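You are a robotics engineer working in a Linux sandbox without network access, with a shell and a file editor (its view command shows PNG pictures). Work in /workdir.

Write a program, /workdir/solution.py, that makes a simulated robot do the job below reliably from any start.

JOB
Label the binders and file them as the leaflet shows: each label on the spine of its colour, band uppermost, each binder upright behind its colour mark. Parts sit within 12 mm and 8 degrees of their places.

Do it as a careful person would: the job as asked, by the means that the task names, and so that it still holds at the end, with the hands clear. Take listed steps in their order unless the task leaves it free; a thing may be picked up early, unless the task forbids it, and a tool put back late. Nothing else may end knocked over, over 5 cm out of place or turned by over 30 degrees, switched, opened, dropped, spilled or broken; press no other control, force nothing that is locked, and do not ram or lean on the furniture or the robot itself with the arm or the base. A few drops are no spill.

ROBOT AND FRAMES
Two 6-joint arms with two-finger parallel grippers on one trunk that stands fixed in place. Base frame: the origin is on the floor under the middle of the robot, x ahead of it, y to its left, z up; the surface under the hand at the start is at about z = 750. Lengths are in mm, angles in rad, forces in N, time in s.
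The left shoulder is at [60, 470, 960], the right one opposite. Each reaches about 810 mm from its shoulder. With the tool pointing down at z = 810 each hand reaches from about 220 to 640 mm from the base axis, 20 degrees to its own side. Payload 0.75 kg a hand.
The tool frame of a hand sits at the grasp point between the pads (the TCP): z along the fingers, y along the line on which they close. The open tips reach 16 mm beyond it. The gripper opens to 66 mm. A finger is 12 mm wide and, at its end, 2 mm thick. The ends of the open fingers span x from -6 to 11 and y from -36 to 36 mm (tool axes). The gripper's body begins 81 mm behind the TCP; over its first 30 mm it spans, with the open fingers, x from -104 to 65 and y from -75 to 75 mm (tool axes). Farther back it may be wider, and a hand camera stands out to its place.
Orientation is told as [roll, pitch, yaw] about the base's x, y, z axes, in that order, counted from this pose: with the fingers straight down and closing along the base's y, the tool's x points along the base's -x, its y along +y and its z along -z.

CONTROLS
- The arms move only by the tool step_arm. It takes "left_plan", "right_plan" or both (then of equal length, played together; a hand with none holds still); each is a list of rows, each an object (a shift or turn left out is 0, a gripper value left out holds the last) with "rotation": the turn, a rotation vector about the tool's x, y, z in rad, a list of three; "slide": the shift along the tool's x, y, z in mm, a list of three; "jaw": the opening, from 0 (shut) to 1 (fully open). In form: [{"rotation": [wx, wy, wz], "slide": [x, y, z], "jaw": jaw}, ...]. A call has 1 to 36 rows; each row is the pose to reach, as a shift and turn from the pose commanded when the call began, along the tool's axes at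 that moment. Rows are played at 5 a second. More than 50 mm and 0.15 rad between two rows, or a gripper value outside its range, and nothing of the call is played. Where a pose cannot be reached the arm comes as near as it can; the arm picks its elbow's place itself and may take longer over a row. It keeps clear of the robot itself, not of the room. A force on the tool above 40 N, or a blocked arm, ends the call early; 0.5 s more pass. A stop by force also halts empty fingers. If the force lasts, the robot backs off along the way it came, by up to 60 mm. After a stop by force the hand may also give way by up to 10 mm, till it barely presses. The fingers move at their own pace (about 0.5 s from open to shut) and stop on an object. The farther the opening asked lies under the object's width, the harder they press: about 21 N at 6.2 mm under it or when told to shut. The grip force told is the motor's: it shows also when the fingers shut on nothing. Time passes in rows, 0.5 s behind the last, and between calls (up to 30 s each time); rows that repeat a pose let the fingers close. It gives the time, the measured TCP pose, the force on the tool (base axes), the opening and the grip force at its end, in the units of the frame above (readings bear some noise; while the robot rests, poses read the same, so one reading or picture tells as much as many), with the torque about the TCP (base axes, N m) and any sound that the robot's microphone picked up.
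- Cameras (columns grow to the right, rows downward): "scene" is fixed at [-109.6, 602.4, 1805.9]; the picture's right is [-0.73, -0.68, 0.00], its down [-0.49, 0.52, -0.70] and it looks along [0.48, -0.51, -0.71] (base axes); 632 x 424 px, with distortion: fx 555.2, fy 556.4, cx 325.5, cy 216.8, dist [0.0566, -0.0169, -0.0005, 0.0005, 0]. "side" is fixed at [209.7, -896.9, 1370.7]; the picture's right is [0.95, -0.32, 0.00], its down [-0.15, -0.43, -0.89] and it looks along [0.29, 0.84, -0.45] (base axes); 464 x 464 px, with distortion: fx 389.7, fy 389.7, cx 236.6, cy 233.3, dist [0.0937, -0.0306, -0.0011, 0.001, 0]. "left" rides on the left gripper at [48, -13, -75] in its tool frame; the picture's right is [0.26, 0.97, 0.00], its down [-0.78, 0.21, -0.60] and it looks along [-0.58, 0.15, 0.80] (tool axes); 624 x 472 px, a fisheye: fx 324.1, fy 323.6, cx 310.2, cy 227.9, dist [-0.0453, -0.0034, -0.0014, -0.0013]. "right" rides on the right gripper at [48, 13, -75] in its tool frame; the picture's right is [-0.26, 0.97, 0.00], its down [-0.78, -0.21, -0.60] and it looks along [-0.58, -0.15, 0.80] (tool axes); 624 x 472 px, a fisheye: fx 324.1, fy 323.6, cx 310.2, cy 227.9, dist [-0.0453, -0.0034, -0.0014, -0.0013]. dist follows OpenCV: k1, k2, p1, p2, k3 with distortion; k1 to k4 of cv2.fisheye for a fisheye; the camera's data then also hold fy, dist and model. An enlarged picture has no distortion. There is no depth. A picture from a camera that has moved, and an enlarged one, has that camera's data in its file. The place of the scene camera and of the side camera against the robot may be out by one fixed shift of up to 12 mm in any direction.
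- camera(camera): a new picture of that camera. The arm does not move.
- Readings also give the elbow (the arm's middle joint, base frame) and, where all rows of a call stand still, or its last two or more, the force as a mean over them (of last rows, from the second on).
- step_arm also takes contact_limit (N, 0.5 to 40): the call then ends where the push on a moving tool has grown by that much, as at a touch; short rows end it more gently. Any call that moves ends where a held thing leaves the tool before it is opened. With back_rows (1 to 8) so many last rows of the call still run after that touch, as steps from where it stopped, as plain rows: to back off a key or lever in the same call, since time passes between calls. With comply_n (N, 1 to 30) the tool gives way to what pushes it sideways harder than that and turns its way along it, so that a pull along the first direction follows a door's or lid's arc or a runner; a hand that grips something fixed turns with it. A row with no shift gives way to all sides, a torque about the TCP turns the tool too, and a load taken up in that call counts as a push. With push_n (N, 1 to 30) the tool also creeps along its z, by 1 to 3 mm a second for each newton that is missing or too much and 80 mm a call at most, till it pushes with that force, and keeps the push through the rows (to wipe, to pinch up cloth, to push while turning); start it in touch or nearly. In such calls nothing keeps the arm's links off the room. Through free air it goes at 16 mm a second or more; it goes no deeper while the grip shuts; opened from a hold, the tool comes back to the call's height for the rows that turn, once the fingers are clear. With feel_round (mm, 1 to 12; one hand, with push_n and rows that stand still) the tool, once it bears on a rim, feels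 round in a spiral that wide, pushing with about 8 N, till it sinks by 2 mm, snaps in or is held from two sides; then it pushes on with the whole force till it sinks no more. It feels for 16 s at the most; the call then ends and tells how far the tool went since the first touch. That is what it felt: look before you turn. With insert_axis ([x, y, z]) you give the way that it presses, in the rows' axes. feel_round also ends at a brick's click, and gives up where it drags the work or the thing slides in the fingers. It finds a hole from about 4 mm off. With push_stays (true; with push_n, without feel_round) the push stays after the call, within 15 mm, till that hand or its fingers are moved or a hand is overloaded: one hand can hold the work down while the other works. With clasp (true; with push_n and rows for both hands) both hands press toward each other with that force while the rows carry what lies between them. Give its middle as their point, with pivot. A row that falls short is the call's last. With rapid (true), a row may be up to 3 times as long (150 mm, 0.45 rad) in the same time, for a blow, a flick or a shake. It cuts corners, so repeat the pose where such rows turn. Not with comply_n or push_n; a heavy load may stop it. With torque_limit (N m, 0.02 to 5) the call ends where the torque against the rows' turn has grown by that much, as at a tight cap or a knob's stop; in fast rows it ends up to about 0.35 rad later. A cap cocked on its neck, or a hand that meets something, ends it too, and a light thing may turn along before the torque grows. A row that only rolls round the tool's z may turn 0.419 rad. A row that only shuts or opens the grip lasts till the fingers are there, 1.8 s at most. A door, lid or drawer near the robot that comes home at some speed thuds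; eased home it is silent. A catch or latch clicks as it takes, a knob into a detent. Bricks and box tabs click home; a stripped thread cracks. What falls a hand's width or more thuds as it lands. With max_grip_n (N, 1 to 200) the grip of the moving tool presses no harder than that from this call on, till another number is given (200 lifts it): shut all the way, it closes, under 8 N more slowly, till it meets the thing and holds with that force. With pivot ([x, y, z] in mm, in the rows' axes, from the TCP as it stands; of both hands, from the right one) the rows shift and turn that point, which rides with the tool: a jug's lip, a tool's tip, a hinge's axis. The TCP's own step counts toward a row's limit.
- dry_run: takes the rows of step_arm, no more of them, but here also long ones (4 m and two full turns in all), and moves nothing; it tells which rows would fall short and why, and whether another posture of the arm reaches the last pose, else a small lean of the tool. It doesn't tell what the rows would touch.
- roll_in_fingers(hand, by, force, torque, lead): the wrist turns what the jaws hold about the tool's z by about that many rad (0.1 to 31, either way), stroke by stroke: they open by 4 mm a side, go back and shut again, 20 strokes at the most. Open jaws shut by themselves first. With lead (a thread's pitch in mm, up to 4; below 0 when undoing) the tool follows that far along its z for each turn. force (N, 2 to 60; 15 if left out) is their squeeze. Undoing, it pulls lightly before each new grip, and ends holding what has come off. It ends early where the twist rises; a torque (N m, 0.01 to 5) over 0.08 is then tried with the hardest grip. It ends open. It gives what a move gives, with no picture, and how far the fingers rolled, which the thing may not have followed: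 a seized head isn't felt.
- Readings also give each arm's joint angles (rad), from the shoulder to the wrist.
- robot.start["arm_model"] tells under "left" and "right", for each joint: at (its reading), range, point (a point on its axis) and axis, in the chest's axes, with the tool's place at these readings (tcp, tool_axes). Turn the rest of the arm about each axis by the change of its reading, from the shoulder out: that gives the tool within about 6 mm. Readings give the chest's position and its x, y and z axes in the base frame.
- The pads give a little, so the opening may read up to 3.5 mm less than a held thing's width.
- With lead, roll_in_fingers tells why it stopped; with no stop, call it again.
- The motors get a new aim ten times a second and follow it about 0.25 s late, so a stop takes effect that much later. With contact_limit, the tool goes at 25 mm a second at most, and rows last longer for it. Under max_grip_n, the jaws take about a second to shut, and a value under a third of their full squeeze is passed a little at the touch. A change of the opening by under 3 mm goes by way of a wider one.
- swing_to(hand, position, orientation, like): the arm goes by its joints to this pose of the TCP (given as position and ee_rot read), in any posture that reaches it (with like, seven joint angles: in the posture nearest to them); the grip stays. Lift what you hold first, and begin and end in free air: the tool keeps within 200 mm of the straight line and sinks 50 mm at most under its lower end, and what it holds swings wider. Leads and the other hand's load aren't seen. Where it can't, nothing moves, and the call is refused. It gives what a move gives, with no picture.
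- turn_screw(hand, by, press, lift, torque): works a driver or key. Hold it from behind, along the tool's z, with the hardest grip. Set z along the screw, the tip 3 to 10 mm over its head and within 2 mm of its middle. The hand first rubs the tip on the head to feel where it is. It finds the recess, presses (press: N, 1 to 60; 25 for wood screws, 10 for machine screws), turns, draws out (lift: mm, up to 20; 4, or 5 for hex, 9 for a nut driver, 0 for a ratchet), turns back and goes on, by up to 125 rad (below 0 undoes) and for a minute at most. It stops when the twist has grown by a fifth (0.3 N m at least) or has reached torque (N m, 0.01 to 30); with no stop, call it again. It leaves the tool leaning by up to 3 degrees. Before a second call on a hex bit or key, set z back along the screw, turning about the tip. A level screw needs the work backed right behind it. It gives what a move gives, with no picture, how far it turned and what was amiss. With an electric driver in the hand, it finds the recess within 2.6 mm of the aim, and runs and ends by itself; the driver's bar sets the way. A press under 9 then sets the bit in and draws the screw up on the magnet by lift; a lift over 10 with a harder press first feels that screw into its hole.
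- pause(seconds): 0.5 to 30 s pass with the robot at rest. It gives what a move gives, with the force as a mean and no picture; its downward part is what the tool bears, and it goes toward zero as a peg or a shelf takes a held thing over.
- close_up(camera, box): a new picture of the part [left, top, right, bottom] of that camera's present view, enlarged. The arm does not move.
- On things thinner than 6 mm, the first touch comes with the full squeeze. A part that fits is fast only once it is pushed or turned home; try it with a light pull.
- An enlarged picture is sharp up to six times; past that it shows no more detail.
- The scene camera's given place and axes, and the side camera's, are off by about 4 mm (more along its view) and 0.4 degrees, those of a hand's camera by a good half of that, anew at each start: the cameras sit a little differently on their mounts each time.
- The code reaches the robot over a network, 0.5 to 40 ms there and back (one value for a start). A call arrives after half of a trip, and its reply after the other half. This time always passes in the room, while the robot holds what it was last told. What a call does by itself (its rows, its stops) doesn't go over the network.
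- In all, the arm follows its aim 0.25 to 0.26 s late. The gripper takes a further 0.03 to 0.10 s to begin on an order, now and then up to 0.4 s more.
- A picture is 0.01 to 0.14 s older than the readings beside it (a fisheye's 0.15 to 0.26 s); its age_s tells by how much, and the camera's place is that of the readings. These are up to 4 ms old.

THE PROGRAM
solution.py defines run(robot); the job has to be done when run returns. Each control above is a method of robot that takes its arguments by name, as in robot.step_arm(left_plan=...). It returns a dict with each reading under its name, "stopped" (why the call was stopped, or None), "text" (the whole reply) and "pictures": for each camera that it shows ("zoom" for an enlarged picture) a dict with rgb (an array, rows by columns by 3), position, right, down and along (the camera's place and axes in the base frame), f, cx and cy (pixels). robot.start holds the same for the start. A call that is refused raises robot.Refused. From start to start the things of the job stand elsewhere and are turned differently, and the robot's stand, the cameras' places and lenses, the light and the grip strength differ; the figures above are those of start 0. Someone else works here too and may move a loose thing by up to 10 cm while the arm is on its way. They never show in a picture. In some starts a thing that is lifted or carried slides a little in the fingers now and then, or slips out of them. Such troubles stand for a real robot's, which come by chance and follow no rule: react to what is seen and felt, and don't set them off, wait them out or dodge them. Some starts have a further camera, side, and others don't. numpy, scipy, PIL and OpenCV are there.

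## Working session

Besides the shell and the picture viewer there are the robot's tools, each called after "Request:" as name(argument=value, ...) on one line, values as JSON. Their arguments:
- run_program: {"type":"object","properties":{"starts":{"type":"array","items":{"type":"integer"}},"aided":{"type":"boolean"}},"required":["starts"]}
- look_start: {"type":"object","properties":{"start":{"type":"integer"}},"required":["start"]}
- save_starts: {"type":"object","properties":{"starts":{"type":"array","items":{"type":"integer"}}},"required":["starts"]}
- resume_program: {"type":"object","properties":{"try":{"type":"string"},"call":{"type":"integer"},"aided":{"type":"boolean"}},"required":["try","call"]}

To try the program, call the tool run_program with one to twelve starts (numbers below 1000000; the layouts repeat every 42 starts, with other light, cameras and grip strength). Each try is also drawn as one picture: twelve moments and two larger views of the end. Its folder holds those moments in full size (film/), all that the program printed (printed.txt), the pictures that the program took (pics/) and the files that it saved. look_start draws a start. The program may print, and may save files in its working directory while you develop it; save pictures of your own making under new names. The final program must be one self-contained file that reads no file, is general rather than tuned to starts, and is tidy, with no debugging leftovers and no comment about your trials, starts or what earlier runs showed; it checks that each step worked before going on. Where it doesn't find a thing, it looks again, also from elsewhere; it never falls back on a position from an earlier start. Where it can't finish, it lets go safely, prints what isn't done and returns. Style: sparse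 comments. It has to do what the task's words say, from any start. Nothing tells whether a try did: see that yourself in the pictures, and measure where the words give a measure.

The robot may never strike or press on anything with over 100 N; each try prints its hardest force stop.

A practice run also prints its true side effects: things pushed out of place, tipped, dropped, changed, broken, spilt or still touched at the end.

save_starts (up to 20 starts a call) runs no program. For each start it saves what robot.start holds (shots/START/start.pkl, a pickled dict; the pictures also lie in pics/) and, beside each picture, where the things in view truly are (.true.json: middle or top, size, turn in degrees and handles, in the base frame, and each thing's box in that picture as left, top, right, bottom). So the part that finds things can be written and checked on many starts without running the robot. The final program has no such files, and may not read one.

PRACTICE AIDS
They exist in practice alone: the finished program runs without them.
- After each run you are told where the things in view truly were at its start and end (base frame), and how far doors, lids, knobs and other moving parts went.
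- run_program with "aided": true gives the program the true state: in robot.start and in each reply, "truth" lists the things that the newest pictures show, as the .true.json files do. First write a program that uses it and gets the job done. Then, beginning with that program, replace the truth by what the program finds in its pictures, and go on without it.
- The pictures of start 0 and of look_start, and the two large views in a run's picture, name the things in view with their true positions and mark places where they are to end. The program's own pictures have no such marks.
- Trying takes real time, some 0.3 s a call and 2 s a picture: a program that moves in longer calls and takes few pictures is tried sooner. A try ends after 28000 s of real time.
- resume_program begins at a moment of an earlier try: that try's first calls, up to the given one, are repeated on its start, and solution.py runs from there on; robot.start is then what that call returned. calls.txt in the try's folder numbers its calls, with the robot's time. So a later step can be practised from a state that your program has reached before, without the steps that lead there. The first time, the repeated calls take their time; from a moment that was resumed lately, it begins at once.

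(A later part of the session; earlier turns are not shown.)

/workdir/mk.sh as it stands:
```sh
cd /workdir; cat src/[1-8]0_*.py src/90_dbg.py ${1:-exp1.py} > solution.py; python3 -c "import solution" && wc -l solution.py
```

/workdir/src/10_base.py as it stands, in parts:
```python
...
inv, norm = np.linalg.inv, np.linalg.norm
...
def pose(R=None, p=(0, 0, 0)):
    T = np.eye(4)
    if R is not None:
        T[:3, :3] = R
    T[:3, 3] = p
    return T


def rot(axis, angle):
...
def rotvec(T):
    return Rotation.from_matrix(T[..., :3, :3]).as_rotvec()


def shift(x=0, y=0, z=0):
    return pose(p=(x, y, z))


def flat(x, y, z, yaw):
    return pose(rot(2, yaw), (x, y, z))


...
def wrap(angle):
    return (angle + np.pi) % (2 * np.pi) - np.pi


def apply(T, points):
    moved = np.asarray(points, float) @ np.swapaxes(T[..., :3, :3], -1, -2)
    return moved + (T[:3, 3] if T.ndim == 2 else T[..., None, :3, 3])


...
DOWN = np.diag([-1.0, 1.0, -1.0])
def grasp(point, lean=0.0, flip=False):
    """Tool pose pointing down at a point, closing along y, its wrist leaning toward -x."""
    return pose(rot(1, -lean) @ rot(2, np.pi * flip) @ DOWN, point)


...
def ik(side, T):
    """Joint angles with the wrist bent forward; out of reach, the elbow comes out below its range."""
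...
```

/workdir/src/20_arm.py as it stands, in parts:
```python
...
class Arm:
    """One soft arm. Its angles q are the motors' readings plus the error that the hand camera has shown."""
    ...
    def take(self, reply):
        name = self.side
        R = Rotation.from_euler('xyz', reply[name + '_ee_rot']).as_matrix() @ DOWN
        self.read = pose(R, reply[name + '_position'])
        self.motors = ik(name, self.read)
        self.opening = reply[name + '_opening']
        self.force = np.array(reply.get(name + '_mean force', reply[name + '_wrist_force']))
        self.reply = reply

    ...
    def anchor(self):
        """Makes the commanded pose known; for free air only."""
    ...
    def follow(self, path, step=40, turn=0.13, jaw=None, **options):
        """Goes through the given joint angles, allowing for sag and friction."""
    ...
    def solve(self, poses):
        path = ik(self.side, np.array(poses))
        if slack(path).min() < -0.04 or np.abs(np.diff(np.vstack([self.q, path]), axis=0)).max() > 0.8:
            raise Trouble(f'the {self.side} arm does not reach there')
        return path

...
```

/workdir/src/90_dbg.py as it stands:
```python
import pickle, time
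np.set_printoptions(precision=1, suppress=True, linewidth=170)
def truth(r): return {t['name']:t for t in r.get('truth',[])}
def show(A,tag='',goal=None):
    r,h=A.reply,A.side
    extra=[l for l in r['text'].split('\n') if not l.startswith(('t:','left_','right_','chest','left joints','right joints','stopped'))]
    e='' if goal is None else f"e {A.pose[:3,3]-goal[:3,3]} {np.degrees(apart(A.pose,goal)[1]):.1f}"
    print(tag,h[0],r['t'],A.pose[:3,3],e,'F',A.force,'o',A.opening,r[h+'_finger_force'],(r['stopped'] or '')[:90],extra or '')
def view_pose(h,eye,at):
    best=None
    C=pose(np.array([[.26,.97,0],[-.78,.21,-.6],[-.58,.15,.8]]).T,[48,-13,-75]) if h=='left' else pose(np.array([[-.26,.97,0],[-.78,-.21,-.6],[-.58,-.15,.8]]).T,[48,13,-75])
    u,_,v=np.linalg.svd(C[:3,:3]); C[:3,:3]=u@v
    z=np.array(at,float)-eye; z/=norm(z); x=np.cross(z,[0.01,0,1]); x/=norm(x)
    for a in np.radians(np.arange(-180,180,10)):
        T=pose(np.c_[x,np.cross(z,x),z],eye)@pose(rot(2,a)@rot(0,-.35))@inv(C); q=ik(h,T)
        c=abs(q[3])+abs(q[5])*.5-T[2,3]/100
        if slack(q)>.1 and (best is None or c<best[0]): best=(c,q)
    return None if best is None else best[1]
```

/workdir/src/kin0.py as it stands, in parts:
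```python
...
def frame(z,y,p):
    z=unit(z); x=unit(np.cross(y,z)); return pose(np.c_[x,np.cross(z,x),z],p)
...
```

View /workdir/v/a.png

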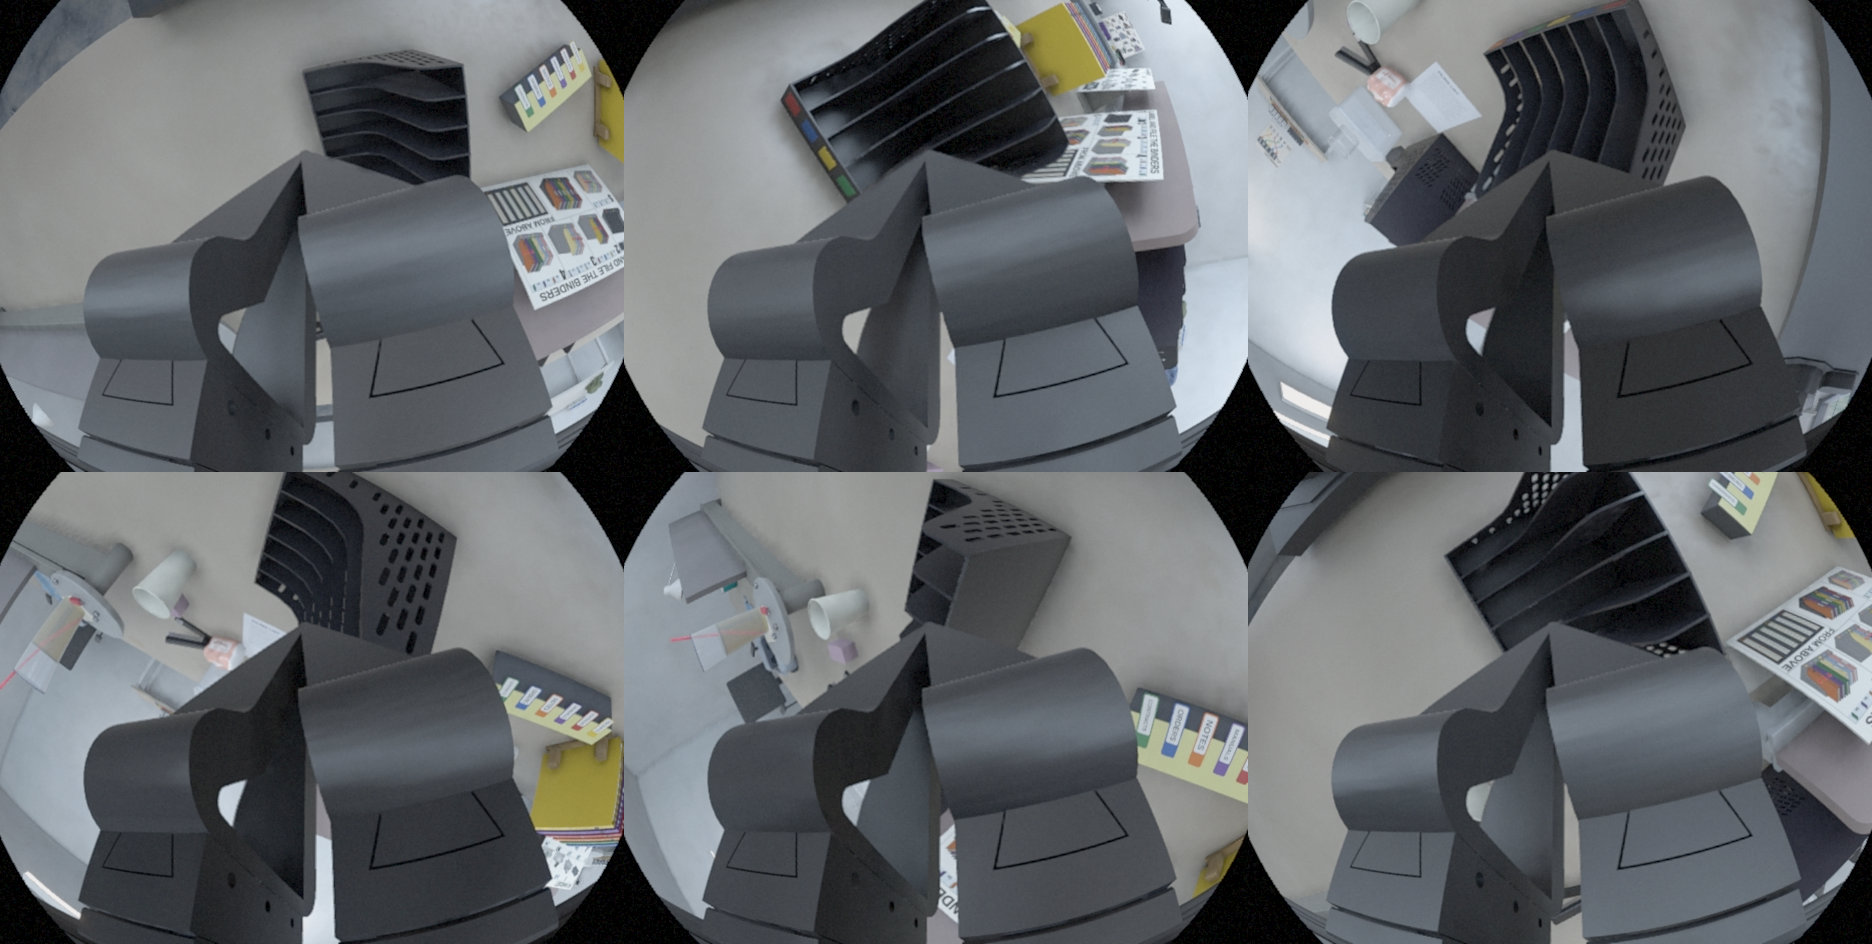

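```bash
cd /workdir; cat > dev.py <<'E'
import json,glob,os,sys
for _f in sorted(glob.glob('/workdir/src/[1-9]0_*.py')): exec(compile(open(_f).read(),_f,'exec'))
def project0(p,P):
    d=np.atleast_2d(P)-p['position']; x,y,z=d@p['right'],d@p['down'],d@p['along']
    if p.get('model')=='fisheye':
        r=np.hypot(x,y)+1e-9; t=np.arctan2(r,z); k=p['dist']; g=t*(1+k[0]*t**2+k[1]*t**4+k[2]*t**6+k[3]*t**8)/r; u,v=x*g,y*g
    else:
        u,v=x/z,y/z
        if 'dist' in p:
            k=p['dist']; r2=u*u+v*v; g=1+k[0]*r2+k[1]*r2**2+k[4]*r2**3
            u,v=u*g+2*k[2]*u*v+k[3]*(r2+2*u*u),v*g+k[2]*(r2+2*v*v)+2*k[3]*u*v
    return np.c_[p['f']*u+p['cx'],p.get('fy',p['f'])*v+p['cy']]
def load(f):
    f=f[:-4] if f.endswith('.png') else f
    p=json.load(open(f+'.json'))
    p={k:(np.array(v) if isinstance(v,list) else v) for k,v in p.items()}
    p['rgb']=cv2.imread(f+'.png')[...,::-1].copy(); return p
def rectify(p,T,xr,yr,s,grid=10,gamma=1):
    A,B=np.meshgrid(np.arange(xr[0],xr[1],1/s),np.arange(yr[1],yr[0],-1/s))
    P=np.c_[A.ravel(),B.ravel(),0*A.ravel()]@T[:3,:3].T+T[:3,3]
    u=project0(p,P).astype('f4').reshape(*A.shape,2)
    im=cv2.remap(p['rgb'],u[...,0],u[...,1],cv2.INTER_CUBIC)[...,::-1]
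    im=(255*(im/255.)**gamma).astype('u1').copy()
    if grid:
      for x in range(int(np.ceil(xr[0]/grid)*grid),xr[1],grid):
        c=int(round((x-xr[0])*s)); im[::6,c]=(255,255,0); cv2.putText(im,str(x),(c+1,im.shape[0]-4),0,.33,(255,255,255),1)
      for y in range(int(np.ceil(yr[0]/grid)*grid),yr[1],grid):
        c=min(int(round((yr[1]-y)*s)),im.shape[0]-1); im[c,::6]=(255,255,0); cv2.putText(im,str(y),(1,c-1),0,.33,(255,255,255),1)
    return im
def truths(s):
    T={}
    for f in glob.glob(f'/workdir/shots/{s}/pics/*.true.json'):
        for t in json.load(open(f))['things']: T[t['name']]=t
    return T
def sheet(ims,cols,out='v/a.png',scale=1):
    h=max(i.shape[0] for i in ims); w=max(i.shape[1] for i in ims); S=np.zeros((h*-(-len(ims)//cols),w*cols,3),'u1')
    for k,i in enumerate(ims): S[k//cols*h:k//cols*h+i.shape[0],k%cols*w:k%cols*w+i.shape[1]]=i
    cv2.imwrite(out,S if scale==1 else cv2.resize(S,None,fx=scale,fy=scale,interpolation=cv2.INTER_AREA))
E
cat > exp1.py <<'E'
def run(robot):
    R=Arm(robot,'right'); R.anchor(); log=[]
    T=truth(robot.start); h=T['binder holder']; H=flat(*h['centre'][:2],750,np.radians(h['yaw']))
    R.follow([ik('right',grasp([230,-650,1150],0.0))])
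    def px(p,P):
        d=P-p['position']; return np.c_[d@p['right'],d@p['down']]/(d@p['along'])[:,None]*p['f']+[p['cx'],p['cy']]
    for c in ('scene','side'):
        p=robot.start['pictures'][c]; u=px(p,apply(H,[[x,y,z] for x in(-115,115) for y in(-95,95) for z in (0,190)]))
        m=(u.max(0)+u.min(0))/2; w=(u.max(0)-u.min(0)).max()/2+3
        try: log.append(robot.close_up(camera=c,box=[int(x) for x in np.r_[m-w,m+w]])['pictures']['zoom'])
        except robot.Refused as e: print(e)
    pickle.dump((H,log),open('log.pkl','wb'))
E
bash mk.sh; python3 - <<'E'
exec(open('/workdir/dev.py').read())
for s in range(40):
    st=pickle.load(open(f'shots/{s}/start.pkl','rb')); h=truths(s)['binder holder']; H=flat(*h['centre'][:2],750,np.radians(h['yaw']))
    o=[apply(inv(H),st['pictures'][c]['position']).round(-1).astype(int).tolist() for c in('scene','side')]
    if abs(o[1][0])>2.2*abs(o[1][1]) or abs(o[0][0])>2.2*abs(o[0][1]): print(s,o,end=' ; ')
E
```

```text
286 solution.py
1 [[-280, 470, 1130], [70, -10, 1470]] ; 6 [[1120, -230, 770], [-130, 700, 550]] ; 8 [[-520, -1760, 1470], [750, -30, 420]] ; 14 [[-640, 160, 1500], [-270, -640, 550]] ; 17 [[990, -380, 860], [-260, 990, 520]] ; 18 [[-1510, 530, 1210], [-90, -740, 390]] ; 21 [[-100, 190, 1200], [-750, -130, 590]] ; 22 [[0, -390, 1180], [710, -300, 420]] ; 23 [[540, 90, 1280], [-490, 390, 1140]] ; 24 [[-840, -280, 1240], [-1500, -360, 540]] ; 25 [[610, -50, 1110], [610, 400, 590]] ; 26 [[-90, -1190, 1050], [1060, 340, 540]] ; 29 [[-400, -10, 1150], [260, -560, 530]] ; 30 [[650, -40, 960], [-720, -120, 400]] ; 33 [[-1040, -330, 790], [720, -320, 460]] ; 34 [[-730, -1370, 1470], [680, 20, 390]] ; 37 [[140, 40, 1160], [-540, 540, 530]] ; 38 [[80, -740, 1170], [1500, 290, 590]] ; 
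```

Request:
run_program(starts=[34], aided=true)

```text
start 34: the program ran to its end; ended at 5 s after 4 calls; force stops 0; side effects: none; picture: runs/020_start34/film.png
truly, at the start (base frame, mm): binder holder middle [565.0, -316.0, 845.0], turned -124.0 degrees; red binder middle [523.0, 371.0, 842.0], turned -82.0 degrees; red spine label middle [538.0, 141.0, 810.0], turned -127.0 degrees; blue binder middle [504.0, 502.0, 842.0], turned -82.0 degrees; blue spine label middle [473.0, 55.0, 810.0], turned -127.0 degrees; yellow binder middle [535.0, 284.0, 842.0], turned -82.0 degrees; yellow spine label middle [560.0, 170.0, 810.0], turned -127.0 degrees; green binder middle [510.0, 458.0, 842.0], turned -82.0 degrees; green spine label middle [452.0, 26.0, 810.0], turned -127.0 degrees; purple binder middle [529.0, 327.0, 842.0], turned -82.0 degrees; purple spine label middle [517.0, 112.0, 810.0], turned -127.0 degrees; orange binder middle [517.0, 415.0, 842.0], turned -82.0 degrees; orange spine label middle [495.0, 83.0, 810.0], turned -127.0 degrees; label block middle [526.0, 83.0, 780.0], turned -127.0 degrees; leaflet middle [698.0, 43.0, 889.0], turned -90.0 degrees; slotted sorter middle [520.0, 393.0, 775.0], turned -82.0 degrees
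truly, at the end (base frame, mm): binder holder middle [565.0, -316.0, 845.0], turned -124.0 degrees; red binder middle [523.0, 371.0, 842.0], turned -82.0 degrees; red spine label middle [538.0, 141.0, 810.0], turned -127.0 degrees; blue binder middle [504.0, 502.0, 842.0], turned -82.0 degrees; blue spine label middle [473.0, 55.0, 810.0], turned -127.0 degrees; yellow binder middle [535.0, 284.0, 842.0], turned -82.0 degrees; yellow spine label middle [560.0, 170.0, 810.0], turned -127.0 degrees; green binder middle [510.0, 458.0, 842.0], turned -82.0 degrees; green spine label middle [452.0, 26.0, 810.0], turned -127.0 degrees; purple binder middle [529.0, 327.0, 842.0], turned -82.0 degrees; purple spine label middle [517.0, 112.0, 810.0], turned -127.0 degrees; orange binder middle [517.0, 415.0, 842.0], turned -82.0 degrees; orange spine label middle [495.0, 83.0, 810.0], turned -127.0 degrees; label block middle [526.0, 83.0, 780.0], turned -127.0 degrees; slotted sorter middle [520.0, 393.0, 775.0], turned -82.0 degrees; leaflet middle [698.0, 43.0, 889.0], turned -90.0 degrees
```

```bash
cd /workdir; python3 - <<'E'
exec(open('/workdir/dev.py').read())
H,log=pickle.load(open(sorted(glob.glob('runs/*34/log.pkl'))[-1],'rb'))
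p=log[1]
a=rectify(p,H@pose(np.c_[Y,Z,X],[112.5,0,0]),(-110,110),(-15,210),3.2,gamma=.55)
b=[(255*(x['rgb'][...,::-1]/255.)**.55).astype('u1') for x in log]
sheet([a]+b,3)
E
```

```text
(no output)
```

View /workdir/v/a.png

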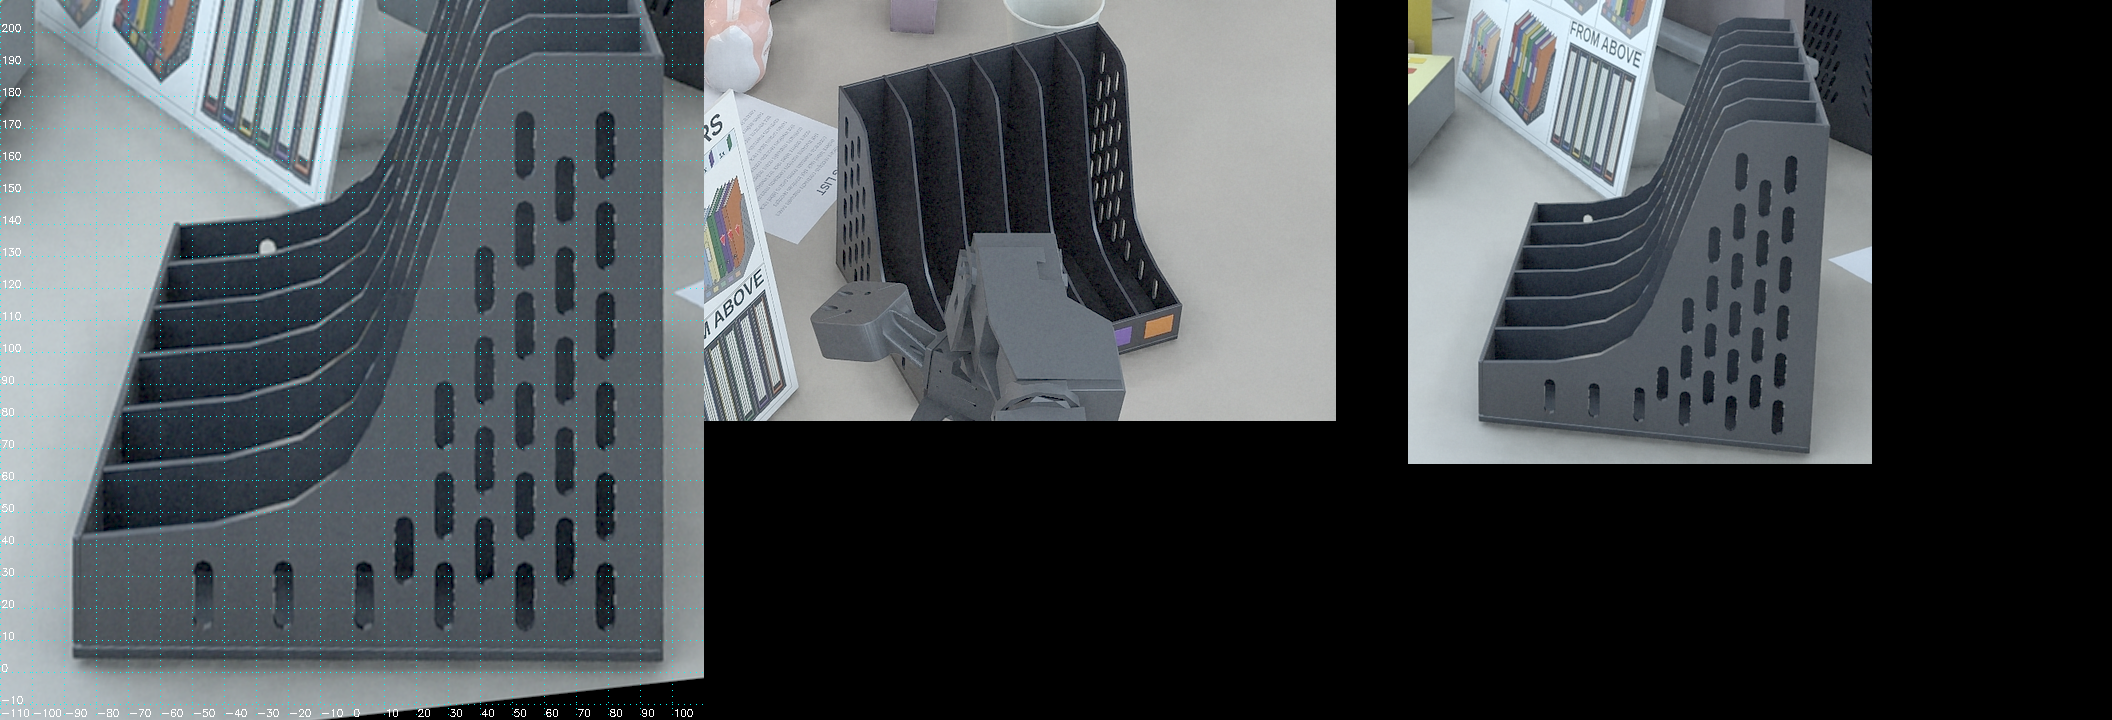

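```bash
cd /workdir; python3 - <<'E'
exec(open('/workdir/dev.py').read())
ims=[];M={'left':[],'right':[]}
for s in range(40):
    st=pickle.load(open(f'shots/{s}/start.pkl','rb'))
    for h in M:
        p=st['pictures'][h]; R=pose(Rotation.from_euler('xyz',st[h+'_ee_rot']).as_matrix()@DOWN,st[h+'_position'])
        C=inv(R)@pose(np.c_[p['right'],p['down'],p['along']],p['position']); M[h].append(np.r_[C[:3,3],np.degrees(rotvec(C))])
np.set_printoptions(precision=2)
for h in M: print(h,np.mean(M[h],0),np.std(M[h],0))
print({k:v for k,v in p.items() if k!='rgb'})
for h in M:
    A=np.array([pickle.load(open(f'shots/{s}/start.pkl','rb'))['pictures'][h]['rgb'] for s in range(40)],'f4')
    ims.append((255*(np.median(A,0)/255)**.7).astype('u1')[...,::-1])
ims.append(A[3].astype('u1')[...,::-1])
sheet(ims,3)
E
```

```text
left [ 47.69 -12.64 -75.35 -31.14 -23.97  72.44] [0.59 0.65 0.16 0.06 0.06 0.05]
right [ 47.66  12.66 -75.67 -25.67 -33.35 100.81] [0.64 0.51 0.21 0.06 0.06 0.06]
{'position': array([ 270.7, -139.9, 1118.3]), 'right': array([ 0.25,  0.97, -0.02]), 'down': array([ 0.78, -0.19,  0.59]), 'along': array([ 0.57, -0.16, -0.81]), 'f': 324.1, 'cx': 310.2, 'cy': 227.9, 'fy': 323.6, 'dist': array([-0.05, -0.  , -0.  , -0.  ]), 'model': 'fisheye', 'age_s': 0.247}
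```

View /workdir/v/a.png

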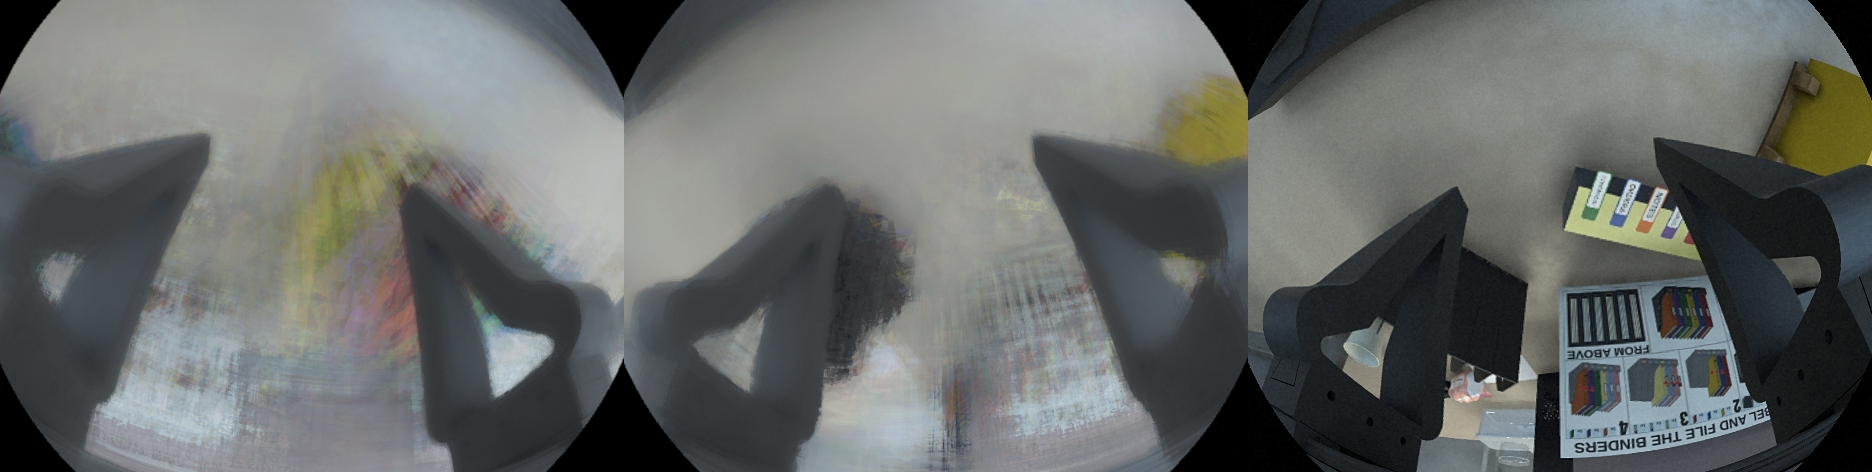

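```bash
cd /workdir; python3 - <<'E'
exec(open('/workdir/dev.py').read())
C={}
for s in range(40):
    st=pickle.load(open(f'shots/{s}/start.pkl','rb')); T=truths(s)
    for cam in ('scene','side'):
        p=st['pictures'][cam]; L=cv2.cvtColor(p['rgb'].astype('f4')/255,cv2.COLOR_RGB2Lab)
        for c in ('red','orange','yellow','green','blue','purple'):
            t=T[c+' binder']; P=apply(flat(*t['centre'][:2],926,np.radians(t['yaw']+90)),[[x,0,0] for x in range(-50,100,10)])
            u=project0(p,P).round().astype(int); ok=(u>0).all(1)&(u[:,0]<L.shape[1])&(u[:,1]<L.shape[0])
            if ok.sum()>10 and cam=='scene':
                v=np.median(L[u[ok,1],u[ok,0]],0)
                if np.hypot(*v[1:])>15: C.setdefault(c,[]).append([v[0],np.hypot(*v[1:]),np.degrees(np.arctan2(v[2],v[1]))%360])
for c,v in C.items(): print(c,len(v),np.percentile(v,[10,50,90],axis=0).T.round(0).tolist())
def bp(h,u,plane):
    p=st['pictures'][h]; n=cv2.fisheye.undistortPoints(np.array([[u]],float),np.array([[324.1,0,310.2],[0,323.6,227.9],[0,0,1]]),np.array(p['dist']))[0,0]
    d=M[h][:3,:3]@np.r_[n,1]; o=M[h][:3,3]; return o+d*(plane[3]-o@plane[:3])/(d@plane[:3])
M={'right':pose(Rotation.from_rotvec(np.radians([-25.67,-33.35,100.81])).as_matrix(),[47.66,12.66,-75.5])}
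A=np.array([pickle.load(open(f'shots/{s}/start.pkl','rb'))['pictures']['right']['rgb'] for s in range(40)],'f4')
m=(255*(np.median(A,0)/255)**.7).astype('u1')[...,::-1].copy()
im=cv2.resize(m[100:472,60:560],None,fx=2.5,fy=2.5,interpolation=cv2.INTER_CUBIC)
p=dict(st['pictures']['right']); p.update(position=M['right'][:3,3],right=M['right'][:3,0],down=M['right'][:3,1],along=M['right'][:3,2])
for sg in (1,-1):
  for a,b in (((6,33,16),(-6,33,16)),((6,35,16),(28,33+28,-40)),((-6,33,16),(-32,33,-55))):
    P=np.linspace(a,b,12)*[1,sg,1]
    for u in project0(p,P): cv2.circle(im,tuple((((u-[60,100])+.5)*2.5).astype(int)),2,(0,255,0),-1)
cv2.imwrite('v/a.png',im)
E
```

```text
red 38 [[23.0, 39.0, 47.0], [24.0, 36.0, 47.0], [9.0, 24.0, 29.0]]
orange 40 [[30.0, 53.0, 65.0], [26.0, 41.0, 55.0], [47.0, 57.0, 61.0]]
yellow 36 [[48.0, 69.0, 81.0], [35.0, 51.0, 64.0], [95.0, 99.0, 102.0]]
green 38 [[37.0, 49.0, 59.0], [20.0, 31.0, 38.0], [149.0, 155.0, 165.0]]
blue 40 [[21.0, 42.0, 51.0], [27.0, 46.0, 54.0], [281.0, 285.0, 287.0]]
purple 37 [[15.0, 36.0, 47.0], [28.0, 42.0, 53.0], [297.0, 303.0, 306.0]]
```

View /workdir/v/a.png

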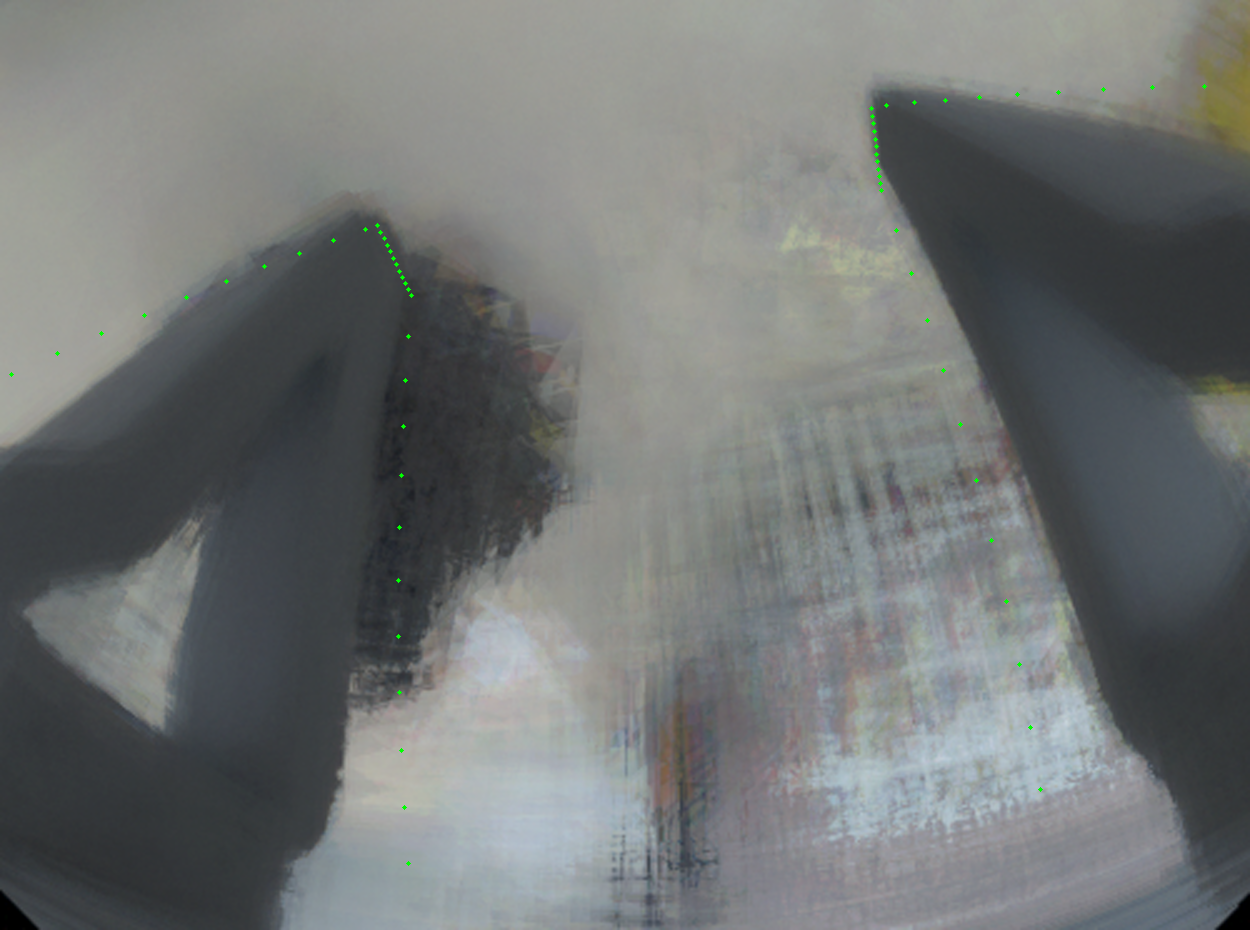

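```bash
cd /workdir; cat > src/30_vision.py <<'E'
# ------------------------------------------------------------------- vision

MOUNT = {'left': pose(Rotation.from_rotvec(np.radians([-31.14, -23.97, 72.44])).as_matrix(), (47.7, -12.65, -75.5)),
         'right': pose(Rotation.from_rotvec(np.radians([-25.67, -33.35, 100.81])).as_matrix(), (47.7, 12.65, -75.5))}
TINTS = {'red': (40, 40, 24), 'orange': (54, 45, 57), 'yellow': (70, 55, 98), 'green': (48, 33, 153),
         'blue': (40, 46, 285), 'purple': (37, 44, 304), 'liner': (82, 38, 106)}
LAB = {name: np.array([light, chroma * np.cos(np.radians(hue)), chroma * np.sin(np.radians(hue))])
       for name, (light, chroma, hue) in TINTS.items()}
LAB['white'] = np.array([88.0, 0, 0])
BRIGHTER = X
FINGER = np.array([(8.3, 0, 16), (-2.5, 0, 16), (-19, 0, -45), (8.3, 2, 16), (17, 21, -25)], float)


def sample(image, pixels):
    shape, n = pixels.shape[:-1], pixels.size // 2
    padded = np.zeros((-(-n // 1000) * 1000, 2), 'f4')
    padded[:n] = pixels.reshape(-1, 2)
    values = cv2.remap(image, padded.reshape(-1, 1000, 2), None, cv2.INTER_LINEAR)
    return values.reshape(len(padded), -1)[:n].reshape(shape + image.shape[2:])


def edge(a, b, outward, change, step=4.0, facing=(0, 0, 0)):
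    """Samples of a line: place, direction, outward side, colour change outward, side it is seen from."""
    a, b = np.array(a, float), np.array(b, float)
    n = max(1, round(norm(b - a) / step))
    places = a + (np.arange(n)[:, None] + 0.5) / n * (b - a)
    return np.c_[places, np.tile(np.r_[(b - a) / norm(b - a), outward, change / norm(change), facing], (n, 1))]


def moved(T, edges):
    out = edges.copy()
    out[:, :3] = apply(T, edges[:, :3])
    for k in (3, 6, 12):
        out[:, k:k + 3] = edges[:, k:k + 3] @ T[:3, :3].T
    return out


def patch(xs, ys, zs, kind, weight):
    """Points at which a kind of colour is expected or, with a negative weight, not expected."""
    points = np.stack(np.meshgrid(xs, ys, zs), -1).reshape(-1, 3).astype(float)
    return points, kind, weight


def box(T, low, high):
    low, high = np.array(low, float), np.array(high, float)
    return T @ shift(*(low + high) / 2), (high - low) / 2


def hidden(eye, points, boxes):
    out = np.zeros(len(points), bool)
    for T, half in boxes:
        start = apply(inv(T), eye)
        way = apply(inv(T), points) - start + 1e-9
        a, b = (-half - start) / way, (half - start) / way
        out |= np.maximum(np.minimum(a, b).max(1), 0) < np.minimum(np.maximum(a, b).min(1), 1)
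    return out


class View:
    """A picture of a hand camera; points are given in the camera's frame."""

    def __init__(self, picture):
        self.lens = picture
        self.lab = cv2.GaussianBlur(cv2.cvtColor(picture['rgb'].astype('f4') / 255, cv2.COLOR_RGB2Lab), (0, 0), 0.7)
        self.clear = np.zeros(self.lab.shape[:2], 'u1')
        cv2.circle(self.clear, (int(picture['cx']), int(picture['cy'])), 305, 1, -1)
        self.clear[:4] = self.clear[-4:] = self.clear[:, :4] = self.clear[:, -4:] = 0

    def project(self, points):
        x, y, z = np.moveaxis(points, -1, 0)
        r = np.hypot(x, y) + 1e-9
        angle, k = np.minimum(np.arctan2(r, z), 1.4), self.lens['dist']
        a2 = angle * angle
        scale = angle * (1 + a2 * (k[0] + a2 * (k[1] + a2 * (k[2] + a2 * k[3])))) / r
        return np.stack([self.lens['f'] * x * scale + self.lens['cx'], self.lens['fy'] * y * scale + self.lens['cy']], -1)

    def cover(self, corners):
        """Leaves out what lies behind a convex body."""
        i, j = np.triu_indices(len(corners), 1)
        pixels = self.project(np.linspace(corners[i], corners[j], 9).reshape(-1, 3))
        hull = cv2.convexHull(pixels.round().astype('i4'))
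        cv2.fillConvexPoly(self.clear, hull, 0)
        cv2.polylines(self.clear, [hull], True, 0, 9)

    def cover_fingers(self, mount, opening):
        for side in (1, -1):
            for part in (np.vstack([FINGER, (17, 0, -25), (-19, 27, -45)]),
                         np.array([(x, y, z) for x, z in ((22, -28), (31, -44), (31, -68), (-26, -45), (-26, -68))
                                   for y in (0, 31)], float)):
                self.cover(apply(inv(mount), (part + (0, opening / 2, 0)) * (1, side, 1)))

    def likeness(self, kind):
        light, a, b = np.moveaxis(self.lab, -1, 0)
        chroma = np.hypot(a, b)
        if kind == 'dark':
            usual = np.percentile(light[self.clear > 0], 75)
            return np.clip((0.68 - light / usual) / 0.2, 0, 1) * np.clip((18 - chroma) / 6, 0, 1)
        off = wrap(np.arctan2(b, a) - np.radians(TINTS[kind][2]))
        width = np.radians({'blue': 13, 'purple': 13, 'green': 28}.get(kind, 20))
        return np.clip((chroma - 11) / 9, 0, 1) * np.exp(-(off / width) ** 4)

    def search(self, camera, patches, guesses, grain, keep=4):
        """The best few of many places (x, y, z, yaw) of a level thing, each refined, by its colours."""
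        distance = np.median(norm(guesses[:, :3] - camera[:3, 3], axis=1))
        signs = {kind: ((2 * self.likeness(kind) - 1) * self.clear).astype('f4') for _, kind, _ in patches}
        random = np.random.default_rng(0)

        def score(places, blur):
            maps = {k: cv2.GaussianBlur(m, (0, 0), max(0.6, blur * self.lens['f'] / distance)) for k, m in signs.items()}
            T = np.tile(np.eye(4, dtype='f4'), (len(places), 1, 1))
            T[:, :3, :3], T[:, :3, 3] = rot(2, places[:, 3]), places[:, :3]
            T = inv(camera).astype('f4') @ T
            return sum(weight * sample(maps[kind], self.project(apply(T, points).astype('f4'))).mean(1)
                       for points, kind, weight in patches)

        scores, best = np.concatenate([score(part, grain / 3) for part in np.array_split(guesses, len(guesses) // 8000 + 1)]), []
        for _ in range(keep):
            best.append(guesses[np.argmax(scores)])
            near = norm(guesses[:, :2] - best[-1][:2], axis=1) < 2.1 * grain
            scores[near & (np.abs(wrap(guesses[:, 3] - best[-1][3])) < 0.5)] = -9
        best = np.array(best)
        for spread in grain * 0.6 ** np.arange(1, 6):
            tries = best[:, None] + random.normal(size=(keep, 150, 4)) * spread * [1, 1, 0.6, 0.01]
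            tries[:, 0] = best
            scores = score(tries.reshape(-1, 4), spread / 3).reshape(keep, -1)
            best = tries[np.arange(keep), scores.argmax(1)]
        return best[np.argsort(-scores.max(1))]

    def trace(self, T, edges, reach):
        """Where each edge sample shows: pixels, normals, which are in view and which were found."""
        points = apply(T, edges[:, :3])
        pixels = self.project(points)
        along, outward = (self.project(points + 0.2 * edges[:, k:k + 3] @ T[:3, :3].T) - pixels for k in (3, 6))
        normals = along[:, ::-1] * (-1, 1) / (norm(along, axis=1)[:, None] + 1e-9)
        normals *= np.sign((normals * outward).sum(1))[:, None]
        steps = np.arange(-reach - 1.5, reach + 1.6, 0.5)
        lines = pixels[:, None] + steps[:, None] * normals[:, None]
        colours = sample(self.lab, lines)
        change = colours[:, 4:] - colours[:, :-4]
        match = (change * edges[:, None, 9:12]).sum(2)
        match *= np.clip(1.6 * match / (norm(change, axis=2) + 1e-6), 0, 1) * sample(self.clear, lines[:, 2:-2])
        steps = steps[2:-2]
        peak = np.argmax((np.sqrt(np.maximum(match, 0)) * np.exp(-0.5 * (steps / reach) ** 2))[:, 1:-1], 1) + 1
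        before, top, after = (match[np.arange(len(peak)), peak + k] for k in (-1, 0, 1))
        offset = steps[peak] + 0.25 * np.clip((before - after) / np.minimum(before - 2 * top + after, -1e-6), -2, 2)
        shown = (sample(self.clear, pixels) > 0) & (((edges[:, 12:] @ T[:3, :3].T) * points).sum(1) <= 0)
        return pixels + offset[:, None] * normals, normals, shown, shown & (top > 2.5)

    def fit(self, edges, place, spread, reaches=(14, 8, 4, 3)):
        """Fits the numbers x, of covariance spread about 0, for which place(x) lays the edges on the picture."""
        x, prior = np.zeros(len(spread)), inv(spread)
        nudges = np.diag(np.sqrt(np.diag(spread))) * 1e-3
        for reach in reaches:
            targets, normals, shown, found = self.trace(place(x), edges, reach)

            def misses(values):
                return ((targets - self.project(apply(place(values), edges[:, :3]))) * normals).sum(1)

            for width in (reach / 1.5, reach / 3, reach / 4):
                miss = misses(x)
                slope = np.stack([(miss - misses(x + n)) / n.sum() for n in nudges], 1)
                weights = found / (1 + (miss / width) ** 2) ** 2 / 6
                information = slope.T @ (slope * weights[:, None]) + prior
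                x = x + np.linalg.solve(information, slope.T @ (weights * miss) - prior @ x)
        agree = found & (np.abs(misses(x)) < 1.3)
        return Fit(x, inv(information), shown, agree)


class Fit:
    def __init__(self, x, spread, shown, agree):
        self.x, self.spread, self.shown, self.agree = x, spread, shown, agree
        self.count = int(agree.sum())
        self.share = self.count / max(1, shown.sum())


def nudged(x):
    return pose(Rotation.from_rotvec(x[3:6]).as_matrix(), x[:3])


def finger_edges(opening):
    front, back, root, outer, flank = FINGER + (0, opening / 2, 0)
    return np.vstack([edge(a * mirror, b * mirror, np.multiply(out, mirror), BRIGHTER, step)
                      for mirror in ((1, 1, 1), (1, -1, 1))
                      for a, b, out, step in ((front, back, Z, 0.7), (back, root, -X, 3), (outer, flank, X, 1.5))])


E
cat > fit_finger.py <<'E'
exec(open('/workdir/dev.py').read())
from scipy.optimize import least_squares
V=[(h,View(pickle.load(open(f'shots/{s}/start.pkl','rb'))['pictures'][h])) for s in range(40) for h in ('left','right')]
S=np.diag(np.array([2,2,2,.004,.004,.004])**2)
for it in range(5):
    E=finger_edges(65.9); D=[];XS={'left':[],'right':[]}
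    for h,v in V:
        f=v.fit(E,lambda x:inv(MOUNT[h]@nudged(x)),S,(22,12,6,4)); T=inv(MOUNT[h]@nudged(f.x))
        if f.share<(.25,.4,.6,.6,.6)[it]: continue
        t,n,sh,fo=v.trace(T,E,8 if it<2 else 3); D.append((h,v,f.x,t,n,fo)); XS[h].append(np.r_[f.x[:3],np.degrees(f.x[3:]),f.share*100])
    m={h:np.mean(XS[h],0) for h in XS}
    np.set_printoptions(precision=2)
    print(len(D),[ (m[h],np.std(XS[h],0)) for h in XS][it%2])
    cnt=[len(edge(FINGER[a],FINGER[b],X,X,s)) for a,b,s in((0,1,.7),(1,2,3),(3,4,1.5))]
    def build(p):
        return np.array([(p[0],0,p[1]),(p[2],0,p[1]),(p[3],p[4],-45),(p[0],p[5],p[1]),(p[6],p[7],-25)])
    def res(p):
        F=build(p)+(0,32.95,0)
        P=np.vstack([(F[a]+(np.arange(c)[:,None]+.5)/c*(F[b]-F[a]))*mi for mi in((1,1,1),(1,-1,1)) for (a,b),c in zip(((0,1),(1,2),(3,4)),cnt)])
        return np.concatenate([(((t-v.project(apply(inv(MOUNT[h]@nudged(x-np.r_[m[h][:3],np.radians(m[h][3:6])])),P)))*n).sum(1))[fo] for h,v,x,t,n,fo in D])
    p=least_squares(res,[FINGER[0,0],FINGER[0,2],FINGER[1,0],FINGER[2,0],FINGER[2,1],FINGER[3,1],FINGER[4,0],FINGER[4,1]],loss='soft_l1').x
    FINGER=build(p)
print(FINGER.round(1).tolist(), m)
E
python3 fit_finger.py
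```

```text
78 (array([ 0.51, -0.18,  0.85, -0.05,  0.01,  0.02, 47.85]), array([1.21, 1.23, 1.62, 0.03, 0.04, 0.06, 8.97]))
74 (array([-0.13, -0.22,  0.65, -0.01,  0.01, -0.05, 59.13]), array([ 1.08,  1.43,  2.32,  0.05,  0.03,  0.1 , 11.34]))
43 (array([ 0.48, -0.12,  0.72, -0.01, -0.01,  0.07, 70.78]), array([1.51, 1.23, 2.55, 0.03, 0.05, 0.08, 6.92]))
65 (array([-0.09, -0.2 ,  0.43, -0.02, -0.02, -0.08, 76.58]), array([1.07, 1.34, 2.73, 0.04, 0.04, 0.09, 8.76]))
59 (array([ 0.39, -0.12,  0.4 , -0.01,  0.05,  0.11, 74.9 ]), array([1.36, 1.33, 2.25, 0.03, 0.05, 0.08, 9.92]))
[[8.2, 0.0, 15.3], [-0.7, 0.0, 15.3], [-27.4, 8.5, -45.0], [8.2, 5.6, 15.3], [16.6, 21.7, -25.0]] {'left': array([ 0.39, -0.12,  0.4 , -0.01,  0.05,  0.11, 74.9 ]), 'right': array([ 0.05, -0.15,  0.47, -0.04, -0.02, -0.12, 75.77])}
```

```bash
cd /workdir; cat >> dev.py <<'E'
def overlay(v,T,E,f=None,s=1,gamma=.7,im=None):
    if im is None: im=cv2.resize((255*(v.lens['rgb'][...,::-1]/255.)**gamma).astype('u1'),None,fx=s,fy=s,interpolation=cv2.INTER_CUBIC)
    for k,u in enumerate(v.project(apply(T,E[:,:3]))):
        if f is None or f.shown[k]: cv2.circle(im,tuple(((u+.5)*s).astype(int)),1 if s>1 else 0,(0,255,0) if f is None or f.agree[k] else (255,0,255),-1 if s>1 else 2)
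    return im
E
cat >> fit_finger.py <<'E'
ims=[]
for k in (7,16):
    h,v=V[k]; E=finger_edges(65.9); f=v.fit(E,lambda x:inv(MOUNT[h]@nudged(x)),S,(22,12,6,4)); ims.append(overlay(v,inv(MOUNT[h]@nudged(f.x)),E,f,2)[200:800,100:1100])
sheet(ims,2)
E
python3 fit_finger.py >/dev/null
```

```text
(no output)
```

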